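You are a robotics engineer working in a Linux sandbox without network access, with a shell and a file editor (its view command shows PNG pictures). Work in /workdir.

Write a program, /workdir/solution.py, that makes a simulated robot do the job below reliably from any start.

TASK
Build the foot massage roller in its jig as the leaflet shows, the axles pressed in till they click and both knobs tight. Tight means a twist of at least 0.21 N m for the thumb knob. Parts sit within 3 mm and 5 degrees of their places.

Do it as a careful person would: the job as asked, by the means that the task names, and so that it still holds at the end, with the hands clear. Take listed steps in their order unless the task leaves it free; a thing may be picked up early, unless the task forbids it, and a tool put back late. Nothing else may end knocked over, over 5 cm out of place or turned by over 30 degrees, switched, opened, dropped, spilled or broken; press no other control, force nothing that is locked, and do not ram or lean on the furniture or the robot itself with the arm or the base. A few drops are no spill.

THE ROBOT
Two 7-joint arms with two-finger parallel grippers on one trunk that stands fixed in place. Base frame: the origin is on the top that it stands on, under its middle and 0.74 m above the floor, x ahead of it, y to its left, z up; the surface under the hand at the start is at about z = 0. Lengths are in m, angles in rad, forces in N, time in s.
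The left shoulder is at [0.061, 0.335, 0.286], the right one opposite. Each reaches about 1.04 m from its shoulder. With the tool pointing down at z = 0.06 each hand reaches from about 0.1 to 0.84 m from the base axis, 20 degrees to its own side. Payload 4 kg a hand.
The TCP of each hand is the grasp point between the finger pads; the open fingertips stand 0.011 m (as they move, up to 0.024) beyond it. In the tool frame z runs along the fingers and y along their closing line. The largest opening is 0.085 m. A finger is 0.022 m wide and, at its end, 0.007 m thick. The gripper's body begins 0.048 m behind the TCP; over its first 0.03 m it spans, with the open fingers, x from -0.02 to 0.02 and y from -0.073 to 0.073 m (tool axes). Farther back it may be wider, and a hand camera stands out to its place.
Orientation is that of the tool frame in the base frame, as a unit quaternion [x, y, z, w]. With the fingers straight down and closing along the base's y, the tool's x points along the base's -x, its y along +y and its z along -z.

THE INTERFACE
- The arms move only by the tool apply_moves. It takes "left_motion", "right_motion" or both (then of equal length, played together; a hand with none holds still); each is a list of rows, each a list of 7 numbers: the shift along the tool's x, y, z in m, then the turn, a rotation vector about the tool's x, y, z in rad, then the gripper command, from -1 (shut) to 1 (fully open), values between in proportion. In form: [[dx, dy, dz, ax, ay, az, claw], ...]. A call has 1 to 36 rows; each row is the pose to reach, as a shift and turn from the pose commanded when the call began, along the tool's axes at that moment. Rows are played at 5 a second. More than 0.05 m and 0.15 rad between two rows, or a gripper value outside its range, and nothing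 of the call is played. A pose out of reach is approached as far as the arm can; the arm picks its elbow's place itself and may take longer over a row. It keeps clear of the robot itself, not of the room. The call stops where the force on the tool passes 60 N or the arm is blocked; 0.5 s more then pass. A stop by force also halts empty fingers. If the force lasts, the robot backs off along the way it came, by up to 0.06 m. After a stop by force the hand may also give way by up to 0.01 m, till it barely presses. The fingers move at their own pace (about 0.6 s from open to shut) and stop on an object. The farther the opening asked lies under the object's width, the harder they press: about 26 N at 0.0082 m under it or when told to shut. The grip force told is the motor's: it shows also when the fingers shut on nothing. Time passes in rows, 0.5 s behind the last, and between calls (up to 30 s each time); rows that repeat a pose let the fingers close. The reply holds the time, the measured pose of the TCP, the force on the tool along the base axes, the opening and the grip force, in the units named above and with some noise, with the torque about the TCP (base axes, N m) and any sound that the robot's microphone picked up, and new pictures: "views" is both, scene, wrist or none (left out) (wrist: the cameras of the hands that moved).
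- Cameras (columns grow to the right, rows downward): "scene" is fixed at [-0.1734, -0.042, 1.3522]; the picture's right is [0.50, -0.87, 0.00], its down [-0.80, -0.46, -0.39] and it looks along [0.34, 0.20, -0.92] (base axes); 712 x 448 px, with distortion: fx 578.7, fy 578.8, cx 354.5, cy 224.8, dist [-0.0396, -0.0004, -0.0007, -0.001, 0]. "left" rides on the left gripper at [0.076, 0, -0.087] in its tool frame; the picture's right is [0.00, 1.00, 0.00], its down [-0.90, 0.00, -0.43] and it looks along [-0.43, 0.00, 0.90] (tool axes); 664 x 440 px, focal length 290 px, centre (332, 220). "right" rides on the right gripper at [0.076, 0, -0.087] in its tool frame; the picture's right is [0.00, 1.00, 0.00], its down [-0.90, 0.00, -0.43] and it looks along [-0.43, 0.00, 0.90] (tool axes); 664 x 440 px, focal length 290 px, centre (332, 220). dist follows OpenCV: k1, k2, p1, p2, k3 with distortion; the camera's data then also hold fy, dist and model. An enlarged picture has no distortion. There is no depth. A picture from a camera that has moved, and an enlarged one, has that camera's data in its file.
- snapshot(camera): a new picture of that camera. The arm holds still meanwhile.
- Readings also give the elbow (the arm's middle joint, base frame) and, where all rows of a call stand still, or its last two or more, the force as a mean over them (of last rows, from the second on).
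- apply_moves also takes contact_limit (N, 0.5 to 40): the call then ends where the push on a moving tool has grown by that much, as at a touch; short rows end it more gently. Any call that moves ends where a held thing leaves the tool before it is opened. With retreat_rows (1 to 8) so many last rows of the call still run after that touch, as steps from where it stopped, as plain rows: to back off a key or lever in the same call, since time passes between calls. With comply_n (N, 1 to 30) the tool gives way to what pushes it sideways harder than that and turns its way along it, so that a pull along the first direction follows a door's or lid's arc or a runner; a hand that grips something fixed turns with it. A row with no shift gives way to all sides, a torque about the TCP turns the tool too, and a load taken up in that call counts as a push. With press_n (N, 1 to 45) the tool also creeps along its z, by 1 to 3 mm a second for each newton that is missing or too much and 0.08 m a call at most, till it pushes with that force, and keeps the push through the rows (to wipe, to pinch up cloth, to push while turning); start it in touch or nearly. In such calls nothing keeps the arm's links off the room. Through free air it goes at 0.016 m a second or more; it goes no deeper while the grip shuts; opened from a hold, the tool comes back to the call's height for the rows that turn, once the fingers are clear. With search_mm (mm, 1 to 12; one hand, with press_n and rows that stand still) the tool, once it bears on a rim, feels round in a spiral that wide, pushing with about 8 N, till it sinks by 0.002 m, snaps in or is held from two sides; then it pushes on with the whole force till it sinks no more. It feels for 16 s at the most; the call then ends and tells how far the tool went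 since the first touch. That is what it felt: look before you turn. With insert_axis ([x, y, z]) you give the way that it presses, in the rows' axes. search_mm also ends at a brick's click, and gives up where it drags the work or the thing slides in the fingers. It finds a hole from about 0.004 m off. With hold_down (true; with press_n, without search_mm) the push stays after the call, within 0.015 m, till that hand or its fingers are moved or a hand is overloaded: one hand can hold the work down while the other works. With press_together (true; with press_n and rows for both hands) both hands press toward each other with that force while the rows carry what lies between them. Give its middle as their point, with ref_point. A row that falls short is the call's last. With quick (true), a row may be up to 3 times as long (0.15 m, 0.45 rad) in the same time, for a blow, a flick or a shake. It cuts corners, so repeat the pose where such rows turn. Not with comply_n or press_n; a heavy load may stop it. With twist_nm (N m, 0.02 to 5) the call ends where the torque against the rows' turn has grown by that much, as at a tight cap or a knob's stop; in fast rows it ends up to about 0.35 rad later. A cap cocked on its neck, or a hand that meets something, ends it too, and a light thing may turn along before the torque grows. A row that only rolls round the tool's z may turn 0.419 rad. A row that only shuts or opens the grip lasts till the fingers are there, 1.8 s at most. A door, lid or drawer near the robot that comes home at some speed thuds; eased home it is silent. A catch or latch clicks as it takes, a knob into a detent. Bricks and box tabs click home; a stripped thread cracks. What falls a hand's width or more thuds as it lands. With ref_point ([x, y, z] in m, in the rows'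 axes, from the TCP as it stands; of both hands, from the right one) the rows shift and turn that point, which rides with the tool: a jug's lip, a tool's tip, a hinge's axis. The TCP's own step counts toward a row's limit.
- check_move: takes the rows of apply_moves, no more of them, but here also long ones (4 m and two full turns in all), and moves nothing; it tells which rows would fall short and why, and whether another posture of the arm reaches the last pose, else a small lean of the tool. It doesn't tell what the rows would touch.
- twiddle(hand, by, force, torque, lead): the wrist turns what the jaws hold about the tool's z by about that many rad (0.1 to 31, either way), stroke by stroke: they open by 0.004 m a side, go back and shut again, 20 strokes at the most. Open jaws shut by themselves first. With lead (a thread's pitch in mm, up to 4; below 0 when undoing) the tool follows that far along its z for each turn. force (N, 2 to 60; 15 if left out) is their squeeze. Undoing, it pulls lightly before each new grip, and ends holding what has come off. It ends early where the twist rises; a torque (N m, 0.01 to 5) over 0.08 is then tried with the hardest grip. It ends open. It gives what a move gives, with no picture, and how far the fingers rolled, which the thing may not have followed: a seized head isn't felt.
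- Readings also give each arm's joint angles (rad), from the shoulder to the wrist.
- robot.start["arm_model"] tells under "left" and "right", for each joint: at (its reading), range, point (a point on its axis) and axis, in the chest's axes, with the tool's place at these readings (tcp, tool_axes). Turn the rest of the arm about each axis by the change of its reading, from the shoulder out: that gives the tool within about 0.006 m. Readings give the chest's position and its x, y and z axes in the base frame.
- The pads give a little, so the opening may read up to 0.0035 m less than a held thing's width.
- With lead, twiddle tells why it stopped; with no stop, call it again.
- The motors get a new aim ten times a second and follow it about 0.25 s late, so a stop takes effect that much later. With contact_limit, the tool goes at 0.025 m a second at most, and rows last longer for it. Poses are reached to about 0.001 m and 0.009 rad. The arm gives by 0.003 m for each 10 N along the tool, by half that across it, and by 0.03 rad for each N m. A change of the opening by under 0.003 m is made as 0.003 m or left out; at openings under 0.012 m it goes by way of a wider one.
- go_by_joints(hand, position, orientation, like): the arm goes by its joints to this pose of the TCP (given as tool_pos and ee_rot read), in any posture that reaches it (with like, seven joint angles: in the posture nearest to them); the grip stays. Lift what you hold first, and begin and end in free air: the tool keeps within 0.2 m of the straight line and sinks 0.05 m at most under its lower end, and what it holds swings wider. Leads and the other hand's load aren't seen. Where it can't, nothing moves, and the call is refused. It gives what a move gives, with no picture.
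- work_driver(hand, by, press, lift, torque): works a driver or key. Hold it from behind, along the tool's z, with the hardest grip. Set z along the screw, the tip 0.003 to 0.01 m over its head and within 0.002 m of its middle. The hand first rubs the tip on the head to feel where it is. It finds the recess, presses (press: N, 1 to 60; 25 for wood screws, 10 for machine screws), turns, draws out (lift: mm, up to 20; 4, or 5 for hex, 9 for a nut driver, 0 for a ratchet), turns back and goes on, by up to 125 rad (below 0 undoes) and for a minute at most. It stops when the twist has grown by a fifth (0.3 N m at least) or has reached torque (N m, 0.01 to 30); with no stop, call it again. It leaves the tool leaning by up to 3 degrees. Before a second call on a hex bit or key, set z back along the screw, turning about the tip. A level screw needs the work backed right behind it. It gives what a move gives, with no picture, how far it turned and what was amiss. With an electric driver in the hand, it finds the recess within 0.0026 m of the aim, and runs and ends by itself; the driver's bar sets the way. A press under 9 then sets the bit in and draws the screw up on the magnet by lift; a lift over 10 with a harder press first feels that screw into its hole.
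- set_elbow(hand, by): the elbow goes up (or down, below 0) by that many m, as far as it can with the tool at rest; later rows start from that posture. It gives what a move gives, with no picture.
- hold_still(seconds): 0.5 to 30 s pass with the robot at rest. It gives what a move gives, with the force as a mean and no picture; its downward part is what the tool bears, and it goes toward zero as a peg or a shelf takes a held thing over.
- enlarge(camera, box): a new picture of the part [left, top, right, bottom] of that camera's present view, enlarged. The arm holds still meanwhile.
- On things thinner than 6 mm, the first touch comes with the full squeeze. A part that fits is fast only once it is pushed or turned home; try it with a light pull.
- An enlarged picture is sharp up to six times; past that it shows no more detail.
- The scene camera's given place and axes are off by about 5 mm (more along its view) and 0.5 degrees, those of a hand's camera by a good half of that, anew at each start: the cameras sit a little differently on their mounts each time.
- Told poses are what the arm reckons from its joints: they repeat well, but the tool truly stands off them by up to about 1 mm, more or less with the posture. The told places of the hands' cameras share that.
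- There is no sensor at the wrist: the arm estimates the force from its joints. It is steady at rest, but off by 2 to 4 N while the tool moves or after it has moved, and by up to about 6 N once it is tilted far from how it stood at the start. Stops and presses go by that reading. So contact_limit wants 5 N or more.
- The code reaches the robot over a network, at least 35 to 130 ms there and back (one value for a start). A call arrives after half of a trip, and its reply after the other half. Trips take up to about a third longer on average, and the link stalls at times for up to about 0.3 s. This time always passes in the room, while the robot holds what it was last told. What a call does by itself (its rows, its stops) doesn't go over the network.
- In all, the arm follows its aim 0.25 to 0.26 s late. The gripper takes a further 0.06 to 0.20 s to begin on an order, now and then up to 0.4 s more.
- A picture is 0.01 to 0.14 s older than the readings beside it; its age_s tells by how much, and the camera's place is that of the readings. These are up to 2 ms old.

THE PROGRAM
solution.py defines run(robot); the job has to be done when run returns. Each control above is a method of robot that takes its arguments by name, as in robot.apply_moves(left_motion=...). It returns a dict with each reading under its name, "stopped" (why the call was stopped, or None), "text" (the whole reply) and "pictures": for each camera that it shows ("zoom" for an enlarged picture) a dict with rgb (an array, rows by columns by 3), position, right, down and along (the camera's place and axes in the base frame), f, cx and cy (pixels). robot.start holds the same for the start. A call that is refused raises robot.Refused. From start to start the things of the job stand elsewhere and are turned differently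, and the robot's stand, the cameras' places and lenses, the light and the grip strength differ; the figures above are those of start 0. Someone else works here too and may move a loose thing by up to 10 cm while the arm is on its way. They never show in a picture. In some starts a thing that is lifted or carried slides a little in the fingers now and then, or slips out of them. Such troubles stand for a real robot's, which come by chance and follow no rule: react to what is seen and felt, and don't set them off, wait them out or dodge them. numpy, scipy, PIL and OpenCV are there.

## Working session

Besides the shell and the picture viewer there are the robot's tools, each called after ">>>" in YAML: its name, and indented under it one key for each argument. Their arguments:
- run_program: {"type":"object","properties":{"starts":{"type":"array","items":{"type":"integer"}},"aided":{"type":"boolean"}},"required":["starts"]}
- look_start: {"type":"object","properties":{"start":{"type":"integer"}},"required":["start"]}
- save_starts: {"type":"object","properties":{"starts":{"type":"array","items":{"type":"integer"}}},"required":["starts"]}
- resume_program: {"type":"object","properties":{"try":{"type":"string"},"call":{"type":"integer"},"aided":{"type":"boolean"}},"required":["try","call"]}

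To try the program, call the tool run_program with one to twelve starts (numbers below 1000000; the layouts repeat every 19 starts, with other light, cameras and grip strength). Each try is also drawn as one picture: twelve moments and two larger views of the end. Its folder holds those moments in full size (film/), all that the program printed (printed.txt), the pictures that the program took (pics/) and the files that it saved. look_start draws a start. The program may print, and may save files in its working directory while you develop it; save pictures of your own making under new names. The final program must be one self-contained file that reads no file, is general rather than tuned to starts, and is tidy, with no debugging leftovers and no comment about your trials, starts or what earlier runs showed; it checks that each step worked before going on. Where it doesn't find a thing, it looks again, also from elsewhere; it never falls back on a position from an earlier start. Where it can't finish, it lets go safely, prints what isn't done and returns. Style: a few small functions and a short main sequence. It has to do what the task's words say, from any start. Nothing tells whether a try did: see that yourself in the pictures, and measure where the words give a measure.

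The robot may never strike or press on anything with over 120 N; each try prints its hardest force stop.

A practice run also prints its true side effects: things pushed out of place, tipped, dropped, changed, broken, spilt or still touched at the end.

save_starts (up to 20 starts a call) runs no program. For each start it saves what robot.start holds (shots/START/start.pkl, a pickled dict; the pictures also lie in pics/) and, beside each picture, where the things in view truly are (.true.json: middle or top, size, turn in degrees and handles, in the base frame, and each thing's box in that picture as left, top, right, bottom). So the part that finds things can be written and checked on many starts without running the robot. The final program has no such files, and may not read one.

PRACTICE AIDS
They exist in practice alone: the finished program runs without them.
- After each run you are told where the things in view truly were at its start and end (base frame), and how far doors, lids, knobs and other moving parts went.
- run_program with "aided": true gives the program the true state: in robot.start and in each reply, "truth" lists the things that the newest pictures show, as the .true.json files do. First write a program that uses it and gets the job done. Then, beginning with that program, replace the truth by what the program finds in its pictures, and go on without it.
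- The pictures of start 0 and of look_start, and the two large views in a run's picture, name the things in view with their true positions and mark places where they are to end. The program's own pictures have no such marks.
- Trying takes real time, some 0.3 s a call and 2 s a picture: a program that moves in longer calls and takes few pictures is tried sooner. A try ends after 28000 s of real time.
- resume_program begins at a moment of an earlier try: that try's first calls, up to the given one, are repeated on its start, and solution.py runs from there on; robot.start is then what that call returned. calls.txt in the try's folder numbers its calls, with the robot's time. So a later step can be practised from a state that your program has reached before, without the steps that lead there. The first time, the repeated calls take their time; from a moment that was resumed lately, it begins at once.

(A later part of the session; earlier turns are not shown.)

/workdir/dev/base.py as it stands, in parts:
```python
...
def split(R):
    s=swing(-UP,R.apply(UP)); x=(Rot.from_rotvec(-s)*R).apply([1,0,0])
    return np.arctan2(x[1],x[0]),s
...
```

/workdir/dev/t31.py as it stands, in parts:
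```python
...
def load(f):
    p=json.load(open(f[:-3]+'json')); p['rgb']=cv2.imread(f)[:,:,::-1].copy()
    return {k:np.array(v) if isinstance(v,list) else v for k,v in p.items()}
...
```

View /workdir/dev/end.png

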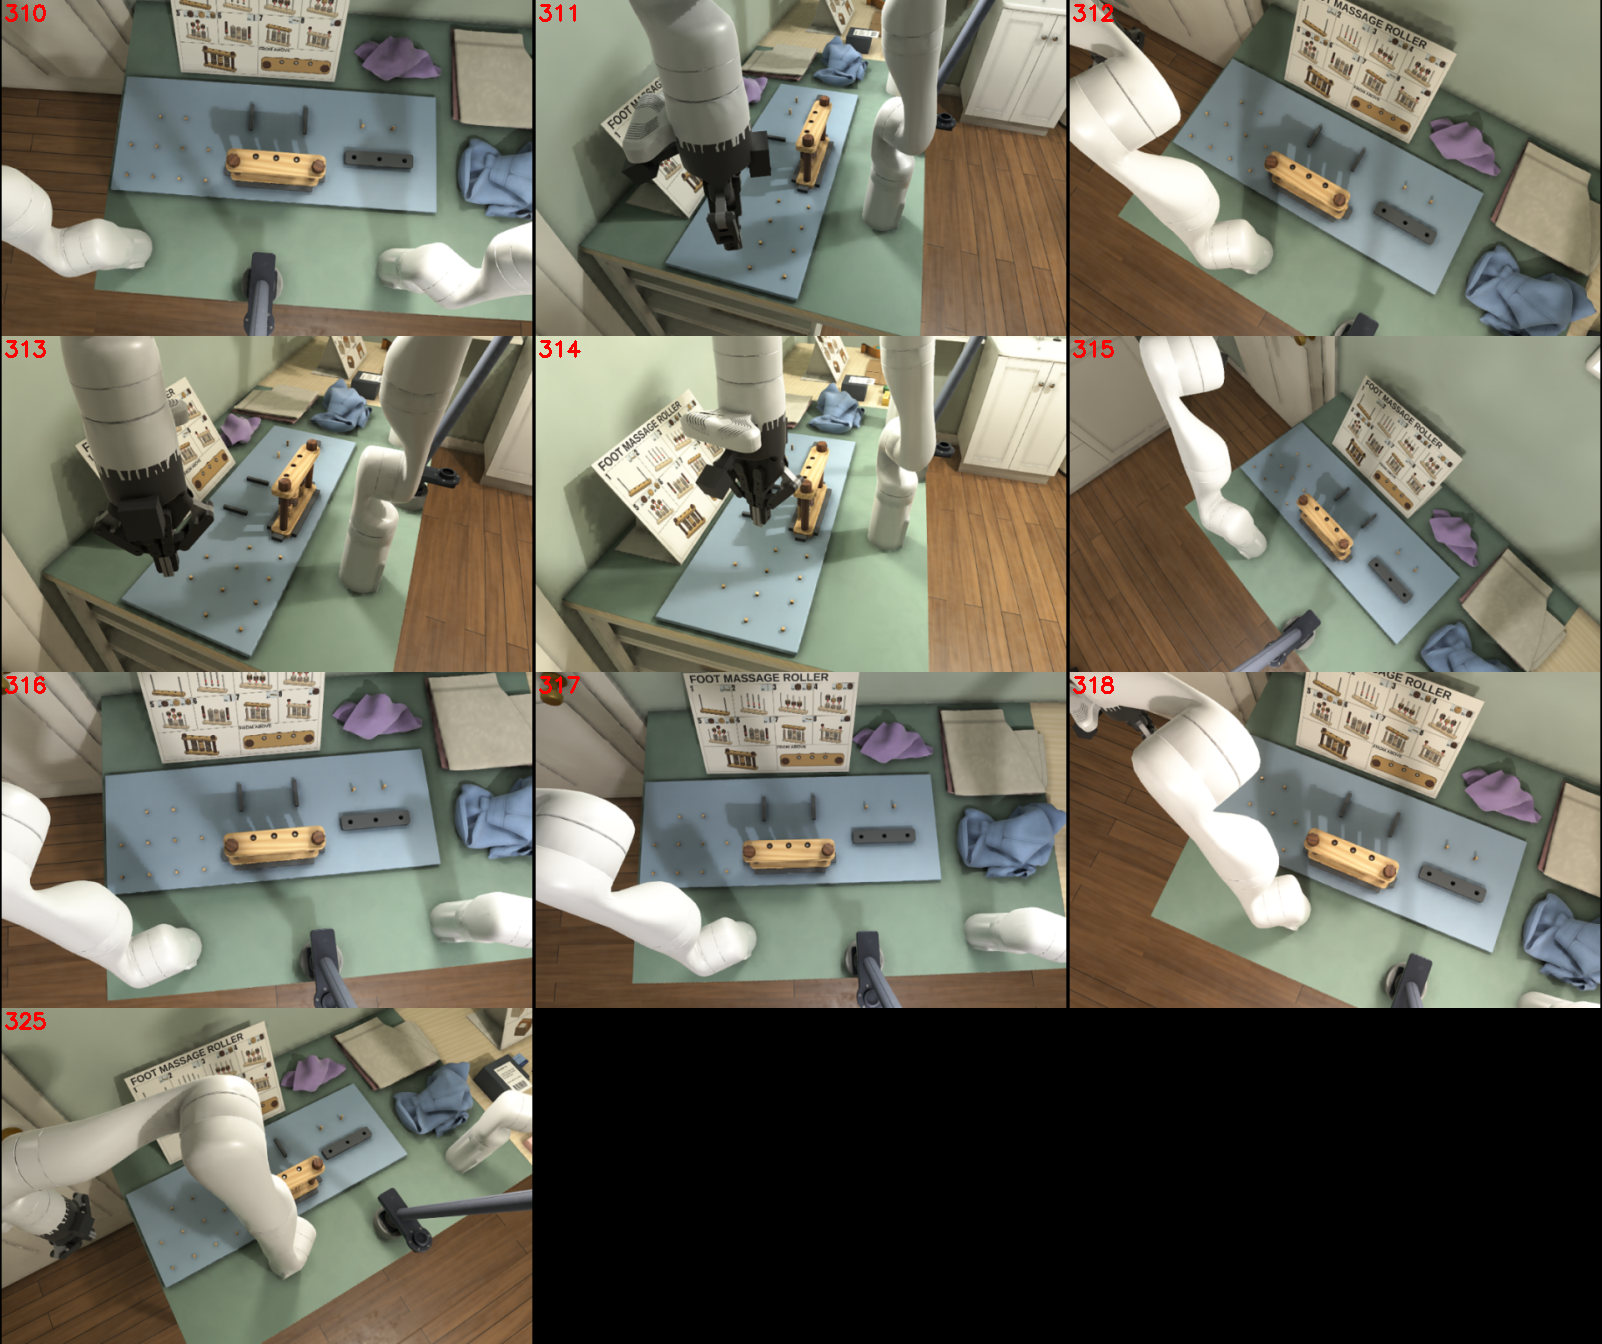

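```bash
cd /workdir && cmp solution.py keep/final_b.py && cat > dev/chk.py <<'E'
import glob,cv2,numpy as np,json
J={310:(0.272,-0.012),311:(0.272,0.188),312:(0.272,0.287),313:(0.272,0.188),314:(0.272,0.288),315:(0.272,0.188),316:(0.272,0.089),317:(0.272,0.188),318:(0.222,0.239),325:(0.222,0.239)}
def pics(s):
    F=sorted(glob.glob(f'/workdir/runs/035_start{s}/pics/*.json'),key=lambda f:int(f.split('/')[-1].split('_')[0]))
    return [(f[:-5]+'.png',json.load(open(f))) for f in F if 'zoom' not in f and 'scene' not in f]
def proj(c,p):
    d=np.array(p)-c['position']; z=d@c['along']; return np.array([c['cx']+c['f']*(d@c['right'])/z,c['cy']+c['f']*(d@c['down'])/z]),z
def warp(f,c,p,half,n=300):
    eye=np.array(c['position']); a=p-eye; D=np.linalg.norm(a); a/=D; r=np.cross(a,[0,0,1.]); r/=np.linalg.norm(r); d=np.cross(a,r)
    K=np.array([[c['f'],0,c['cx']],[0,c['f'],c['cy']],[0,0,1]]); F=n/2*D/half; K2=np.array([[F,0,n/2],[0,F,n/2],[0,0,1]])
    H=K2@np.array([r,d,a])@np.array([c['right'],c['down'],c['along']]).T@np.linalg.inv(K)
    return cv2.warpPerspective(cv2.imread(f),H,(n,n),flags=cv2.INTER_CUBIC)
def snaps(s):
    L=[l.split() for l in open(f'/workdir/runs/035_start{s}/calls.txt') if l[0].isdigit()]
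    I=[i for i,l in enumerate(L) if l[3]=='snapshot']; P=pics(s)[-len(I):]
    return L,list(zip(I,P))
if __name__=='__main__':
    ims=[]
    for s in J:
        L,P=snaps(s); t=[i for i,l in enumerate(L) if l[3]=='twiddle'][0]
        picks=[i for i,_ in P if L[i-1][3]=='apply_moves' and 'check_move' in (L[i-2][3],L[i-3][3]) and i<t]
        first=picks[-4-(s==325)]; p=np.array([J[s][0]+0.011,J[s][1],0.09]); C=[]
        for i,(f,c) in P:
            u,z=proj(c,p); v=np.array(c['position'])-p; v/=np.linalg.norm(v)
            if i>=first and z>0.03 and 10<u[0]<654 and 10<u[1]<400: C.append((abs(v[0]),f,c,i))
        for sc,f,c,i in sorted(C,key=lambda x:-x[0])[:2]:
            im=warp(f,c,p,0.13); cv2.putText(im,f'{s} {L[i][1]}',(4,18),0,0.6,(0,0,255),2); ims.append(im)
    ims+=[ims[0]*0]*(-len(ims)%5)
    cv2.imwrite('/workdir/dev/end.png',np.vstack([np.hstack(ims[i:i+5]) for i in range(0,len(ims),5)]))
E
python dev/chk.py
```

```text
(no output)
```

View /workdir/dev/end.png

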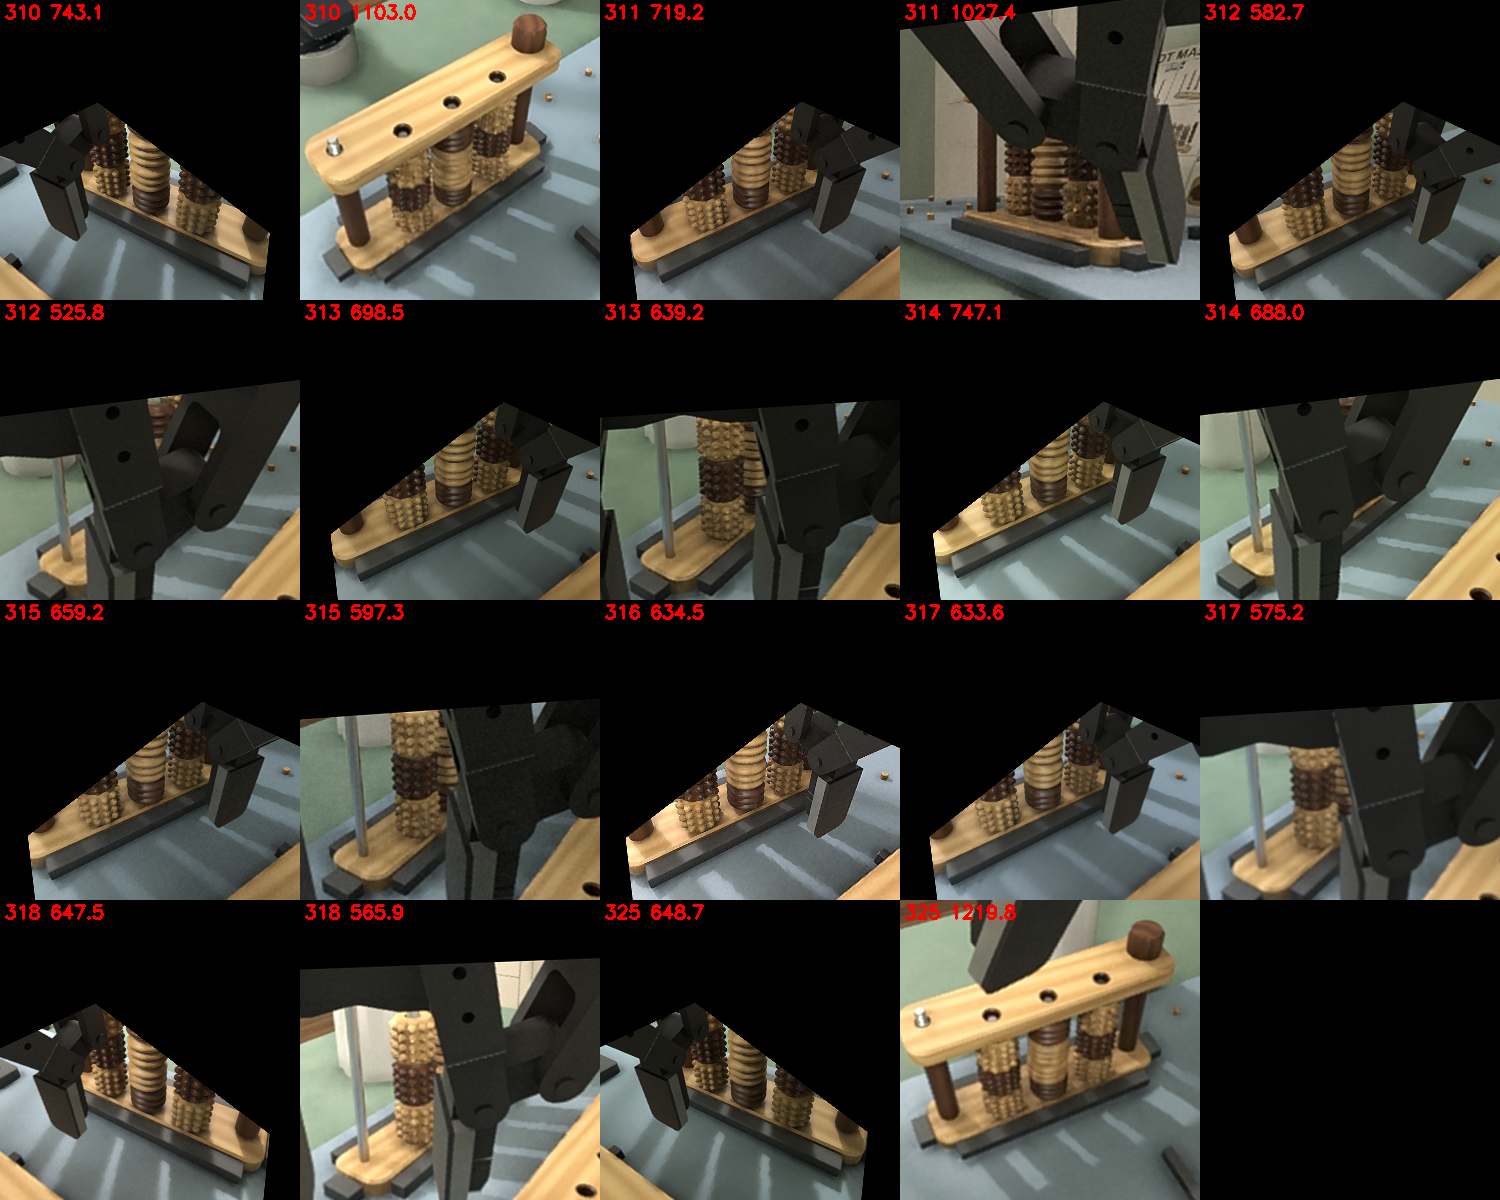

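```bash
cd /workdir/dev && cat > chk2.py <<'E'
from chk import *
ims=[]
for s in J:
    L,P=snaps(s); I=[i for i,_ in P]
    picks=[k for k,(i,_) in enumerate(P) if L[i-1][3]=='apply_moves' and L[i-2][3]=='check_move']
    for n,k in enumerate(picks):
        if k+1>=len(P) or k+1 in picks: continue
        i,(f,c)=P[k]; calls=[j for j in range(i+1,I[k+1]) if L[j][3]=='apply_moves']
        dt=[round(float(L[j][1])-float(L[j-1][1]),1) for j in calls]
        x=-0.9*np.array(c['down'])-0.43*np.array(c['along']); z=-0.43*np.array(c['down'])+0.9*np.array(c['along'])
        p=np.array(c['position'])-0.076*x+(0.087+0.018)*z-[0,0,0.055]
        print(s,L[i][1],'pick',n,p.round(3),len(calls),dt)
        if len(calls)>10: continue
        before=[q for q in range(k) if q not in picks and q>8 and 20<proj(P[q][1][1],p)[0][0]<640 and 20<proj(P[q][1][1],p)[0][1]<250]
        after=[q for q in range(k+1,k+9) if 20<proj(P[q][1][1],p)[0][0]<640 and 20<proj(P[q][1][1],p)[0][1]<250]
        a,b=min(((a,b) for a in before[-8:] for b in after),key=lambda ab:np.linalg.norm(np.subtract(P[ab[0]][1][1]['position'],P[ab[1]][1][1]['position'])))
        for q,h in ((a,0.1),(k,0.06),(b,0.1)):
            im=warp(*P[q][1],p,h,250); cv2.putText(im,f'{s} {L[P[q][0]][1]}',(4,18),0,0.6,(0,0,255),2); cv2.drawMarker(im,(125,125),(0,255,0),0,10); ims.append(im)
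ims+=[ims[0]*0]*(-len(ims)%6)
cv2.imwrite('/workdir/dev/end.png',np.vstack([np.hstack(ims[i:i+6]) for i in range(0,len(ims),6)]))
E
python chk2.py
```

```text
310 428.9 pick 8 [0.164 0.238 0.017] 15 [3.6, 0.8, 1.4, 1.3, 1.8, 1.1, 1.8, 4.1, 1.3, 1.2, 1.6, 1.2, 1.1, 7.5, 4.7]
310 1062.9 pick 18 [ 0.168 -0.373  0.013] 13 [2.8, 1.4, 1.4, 1.6, 2.5, 1.8, 3.7, 1.2, 1.0, 1.6, 1.1, 1.2, 2.3]
310 1124.7 pick 19 [ 0.349 -0.153  0.022] 8 [2.8, 0.8, 1.4, 1.2, 1.2, 1.2, 1.2, 1.6]
310 1174.8 pick 20 [ 0.344 -0.152  0.022] 4 [1.3, 1.2, 1.2, 3.3]
311 327.6 pick 6 [0.409 0.571 0.03 ] 10 [3.5, 0.8, 0.8, 1.4, 1.5, 1.4, 1.8, 1.3, 1.2, 2.2]
311 434.0 pick 9 [0.169 0.351 0.021] 14 [2.9, 1.3, 1.4, 1.6, 4.5, 1.8, 3.9, 1.1, 1.2, 1.6, 1.2, 1.1, 6.4, 4.4]
311 1027.4 pick 19 [ 0.151 -0.094  0.014] 20 [2.9, 0.8, 0.8, 0.7, 0.8, 0.8, 1.6, 1.4, 1.5, 4.4, 1.8, 3.6, 1.2, 1.3, 1.6, 1.4, 1.2, 0.8, 6.0, 4.6]
311 1112.8 pick 20 [ 0.407 -0.165  0.03 ] 15 [2.9, 0.8, 1.3, 1.4, 1.6, 6.6, 1.9, 3.7, 1.4, 1.0, 1.5, 1.2, 1.2, 0.8, 2.0]
312 881.9 pick 17 [ 0.188 -0.066  0.021] 15 [2.8, 0.7, 0.8, 1.3, 1.4, 1.5, 2.0, 1.7, 3.4, 1.2, 1.2, 1.7, 1.1, 1.3, 2.6]
313 320.5 pick 5 [0.351 0.418 0.032] 8 [2.9, 0.8, 1.7, 1.4, 1.3, 1.4, 1.2, 1.7]
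314 292.1 pick 5 [0.358 0.545 0.03 ] 13 [2.8, 0.7, 0.8, 0.7, 0.8, 0.7, 1.4, 1.3, 1.6, 2.5, 1.1, 1.2, 1.7]
314 524.6 pick 12 [0.373 0.696 0.031] 8 [2.8, 1.1, 1.4, 2.2, 2.6, 1.2, 1.1, 1.8]
314 575.9 pick 13 [0.317 0.417 0.035] 13 [2.8, 1.3, 1.4, 1.7, 4.5, 1.8, 2.6, 1.2, 1.1, 1.6, 1.3, 1.2, 2.7]
325 694.1 pick 16 [ 0.211 -0.175  0.025] 9 [2.8, 1.5, 1.4, 1.5, 2.4, 1.2, 1.1, 6.9, 5.2]
325 1071.7 pick 18 [ 0.118 -0.07   0.015] 15 [2.9, 0.8, 1.4, 1.4, 1.8, 3.2, 1.8, 3.7, 1.4, 1.2, 1.8, 1.2, 1.2, 6.8, 4.8]
325 1159.0 pick 19 [ 0.368 -0.111  0.03 ] 15 [2.8, 0.9, 1.2, 1.4, 1.8, 4.8, 1.8, 3.8, 1.2, 1.3, 1.7, 1.2, 1.3, 6.1, 4.8]
```

View /workdir/dev/end.png

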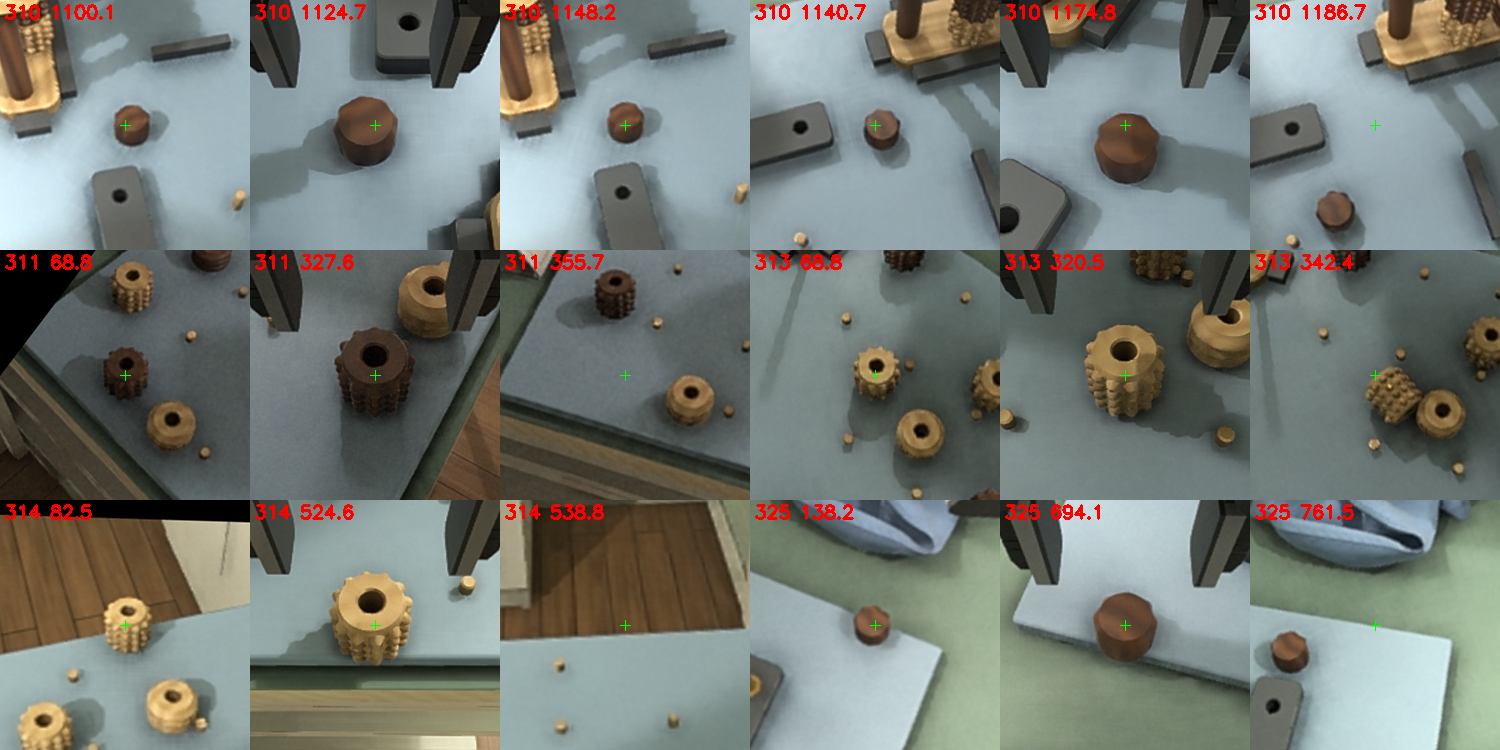

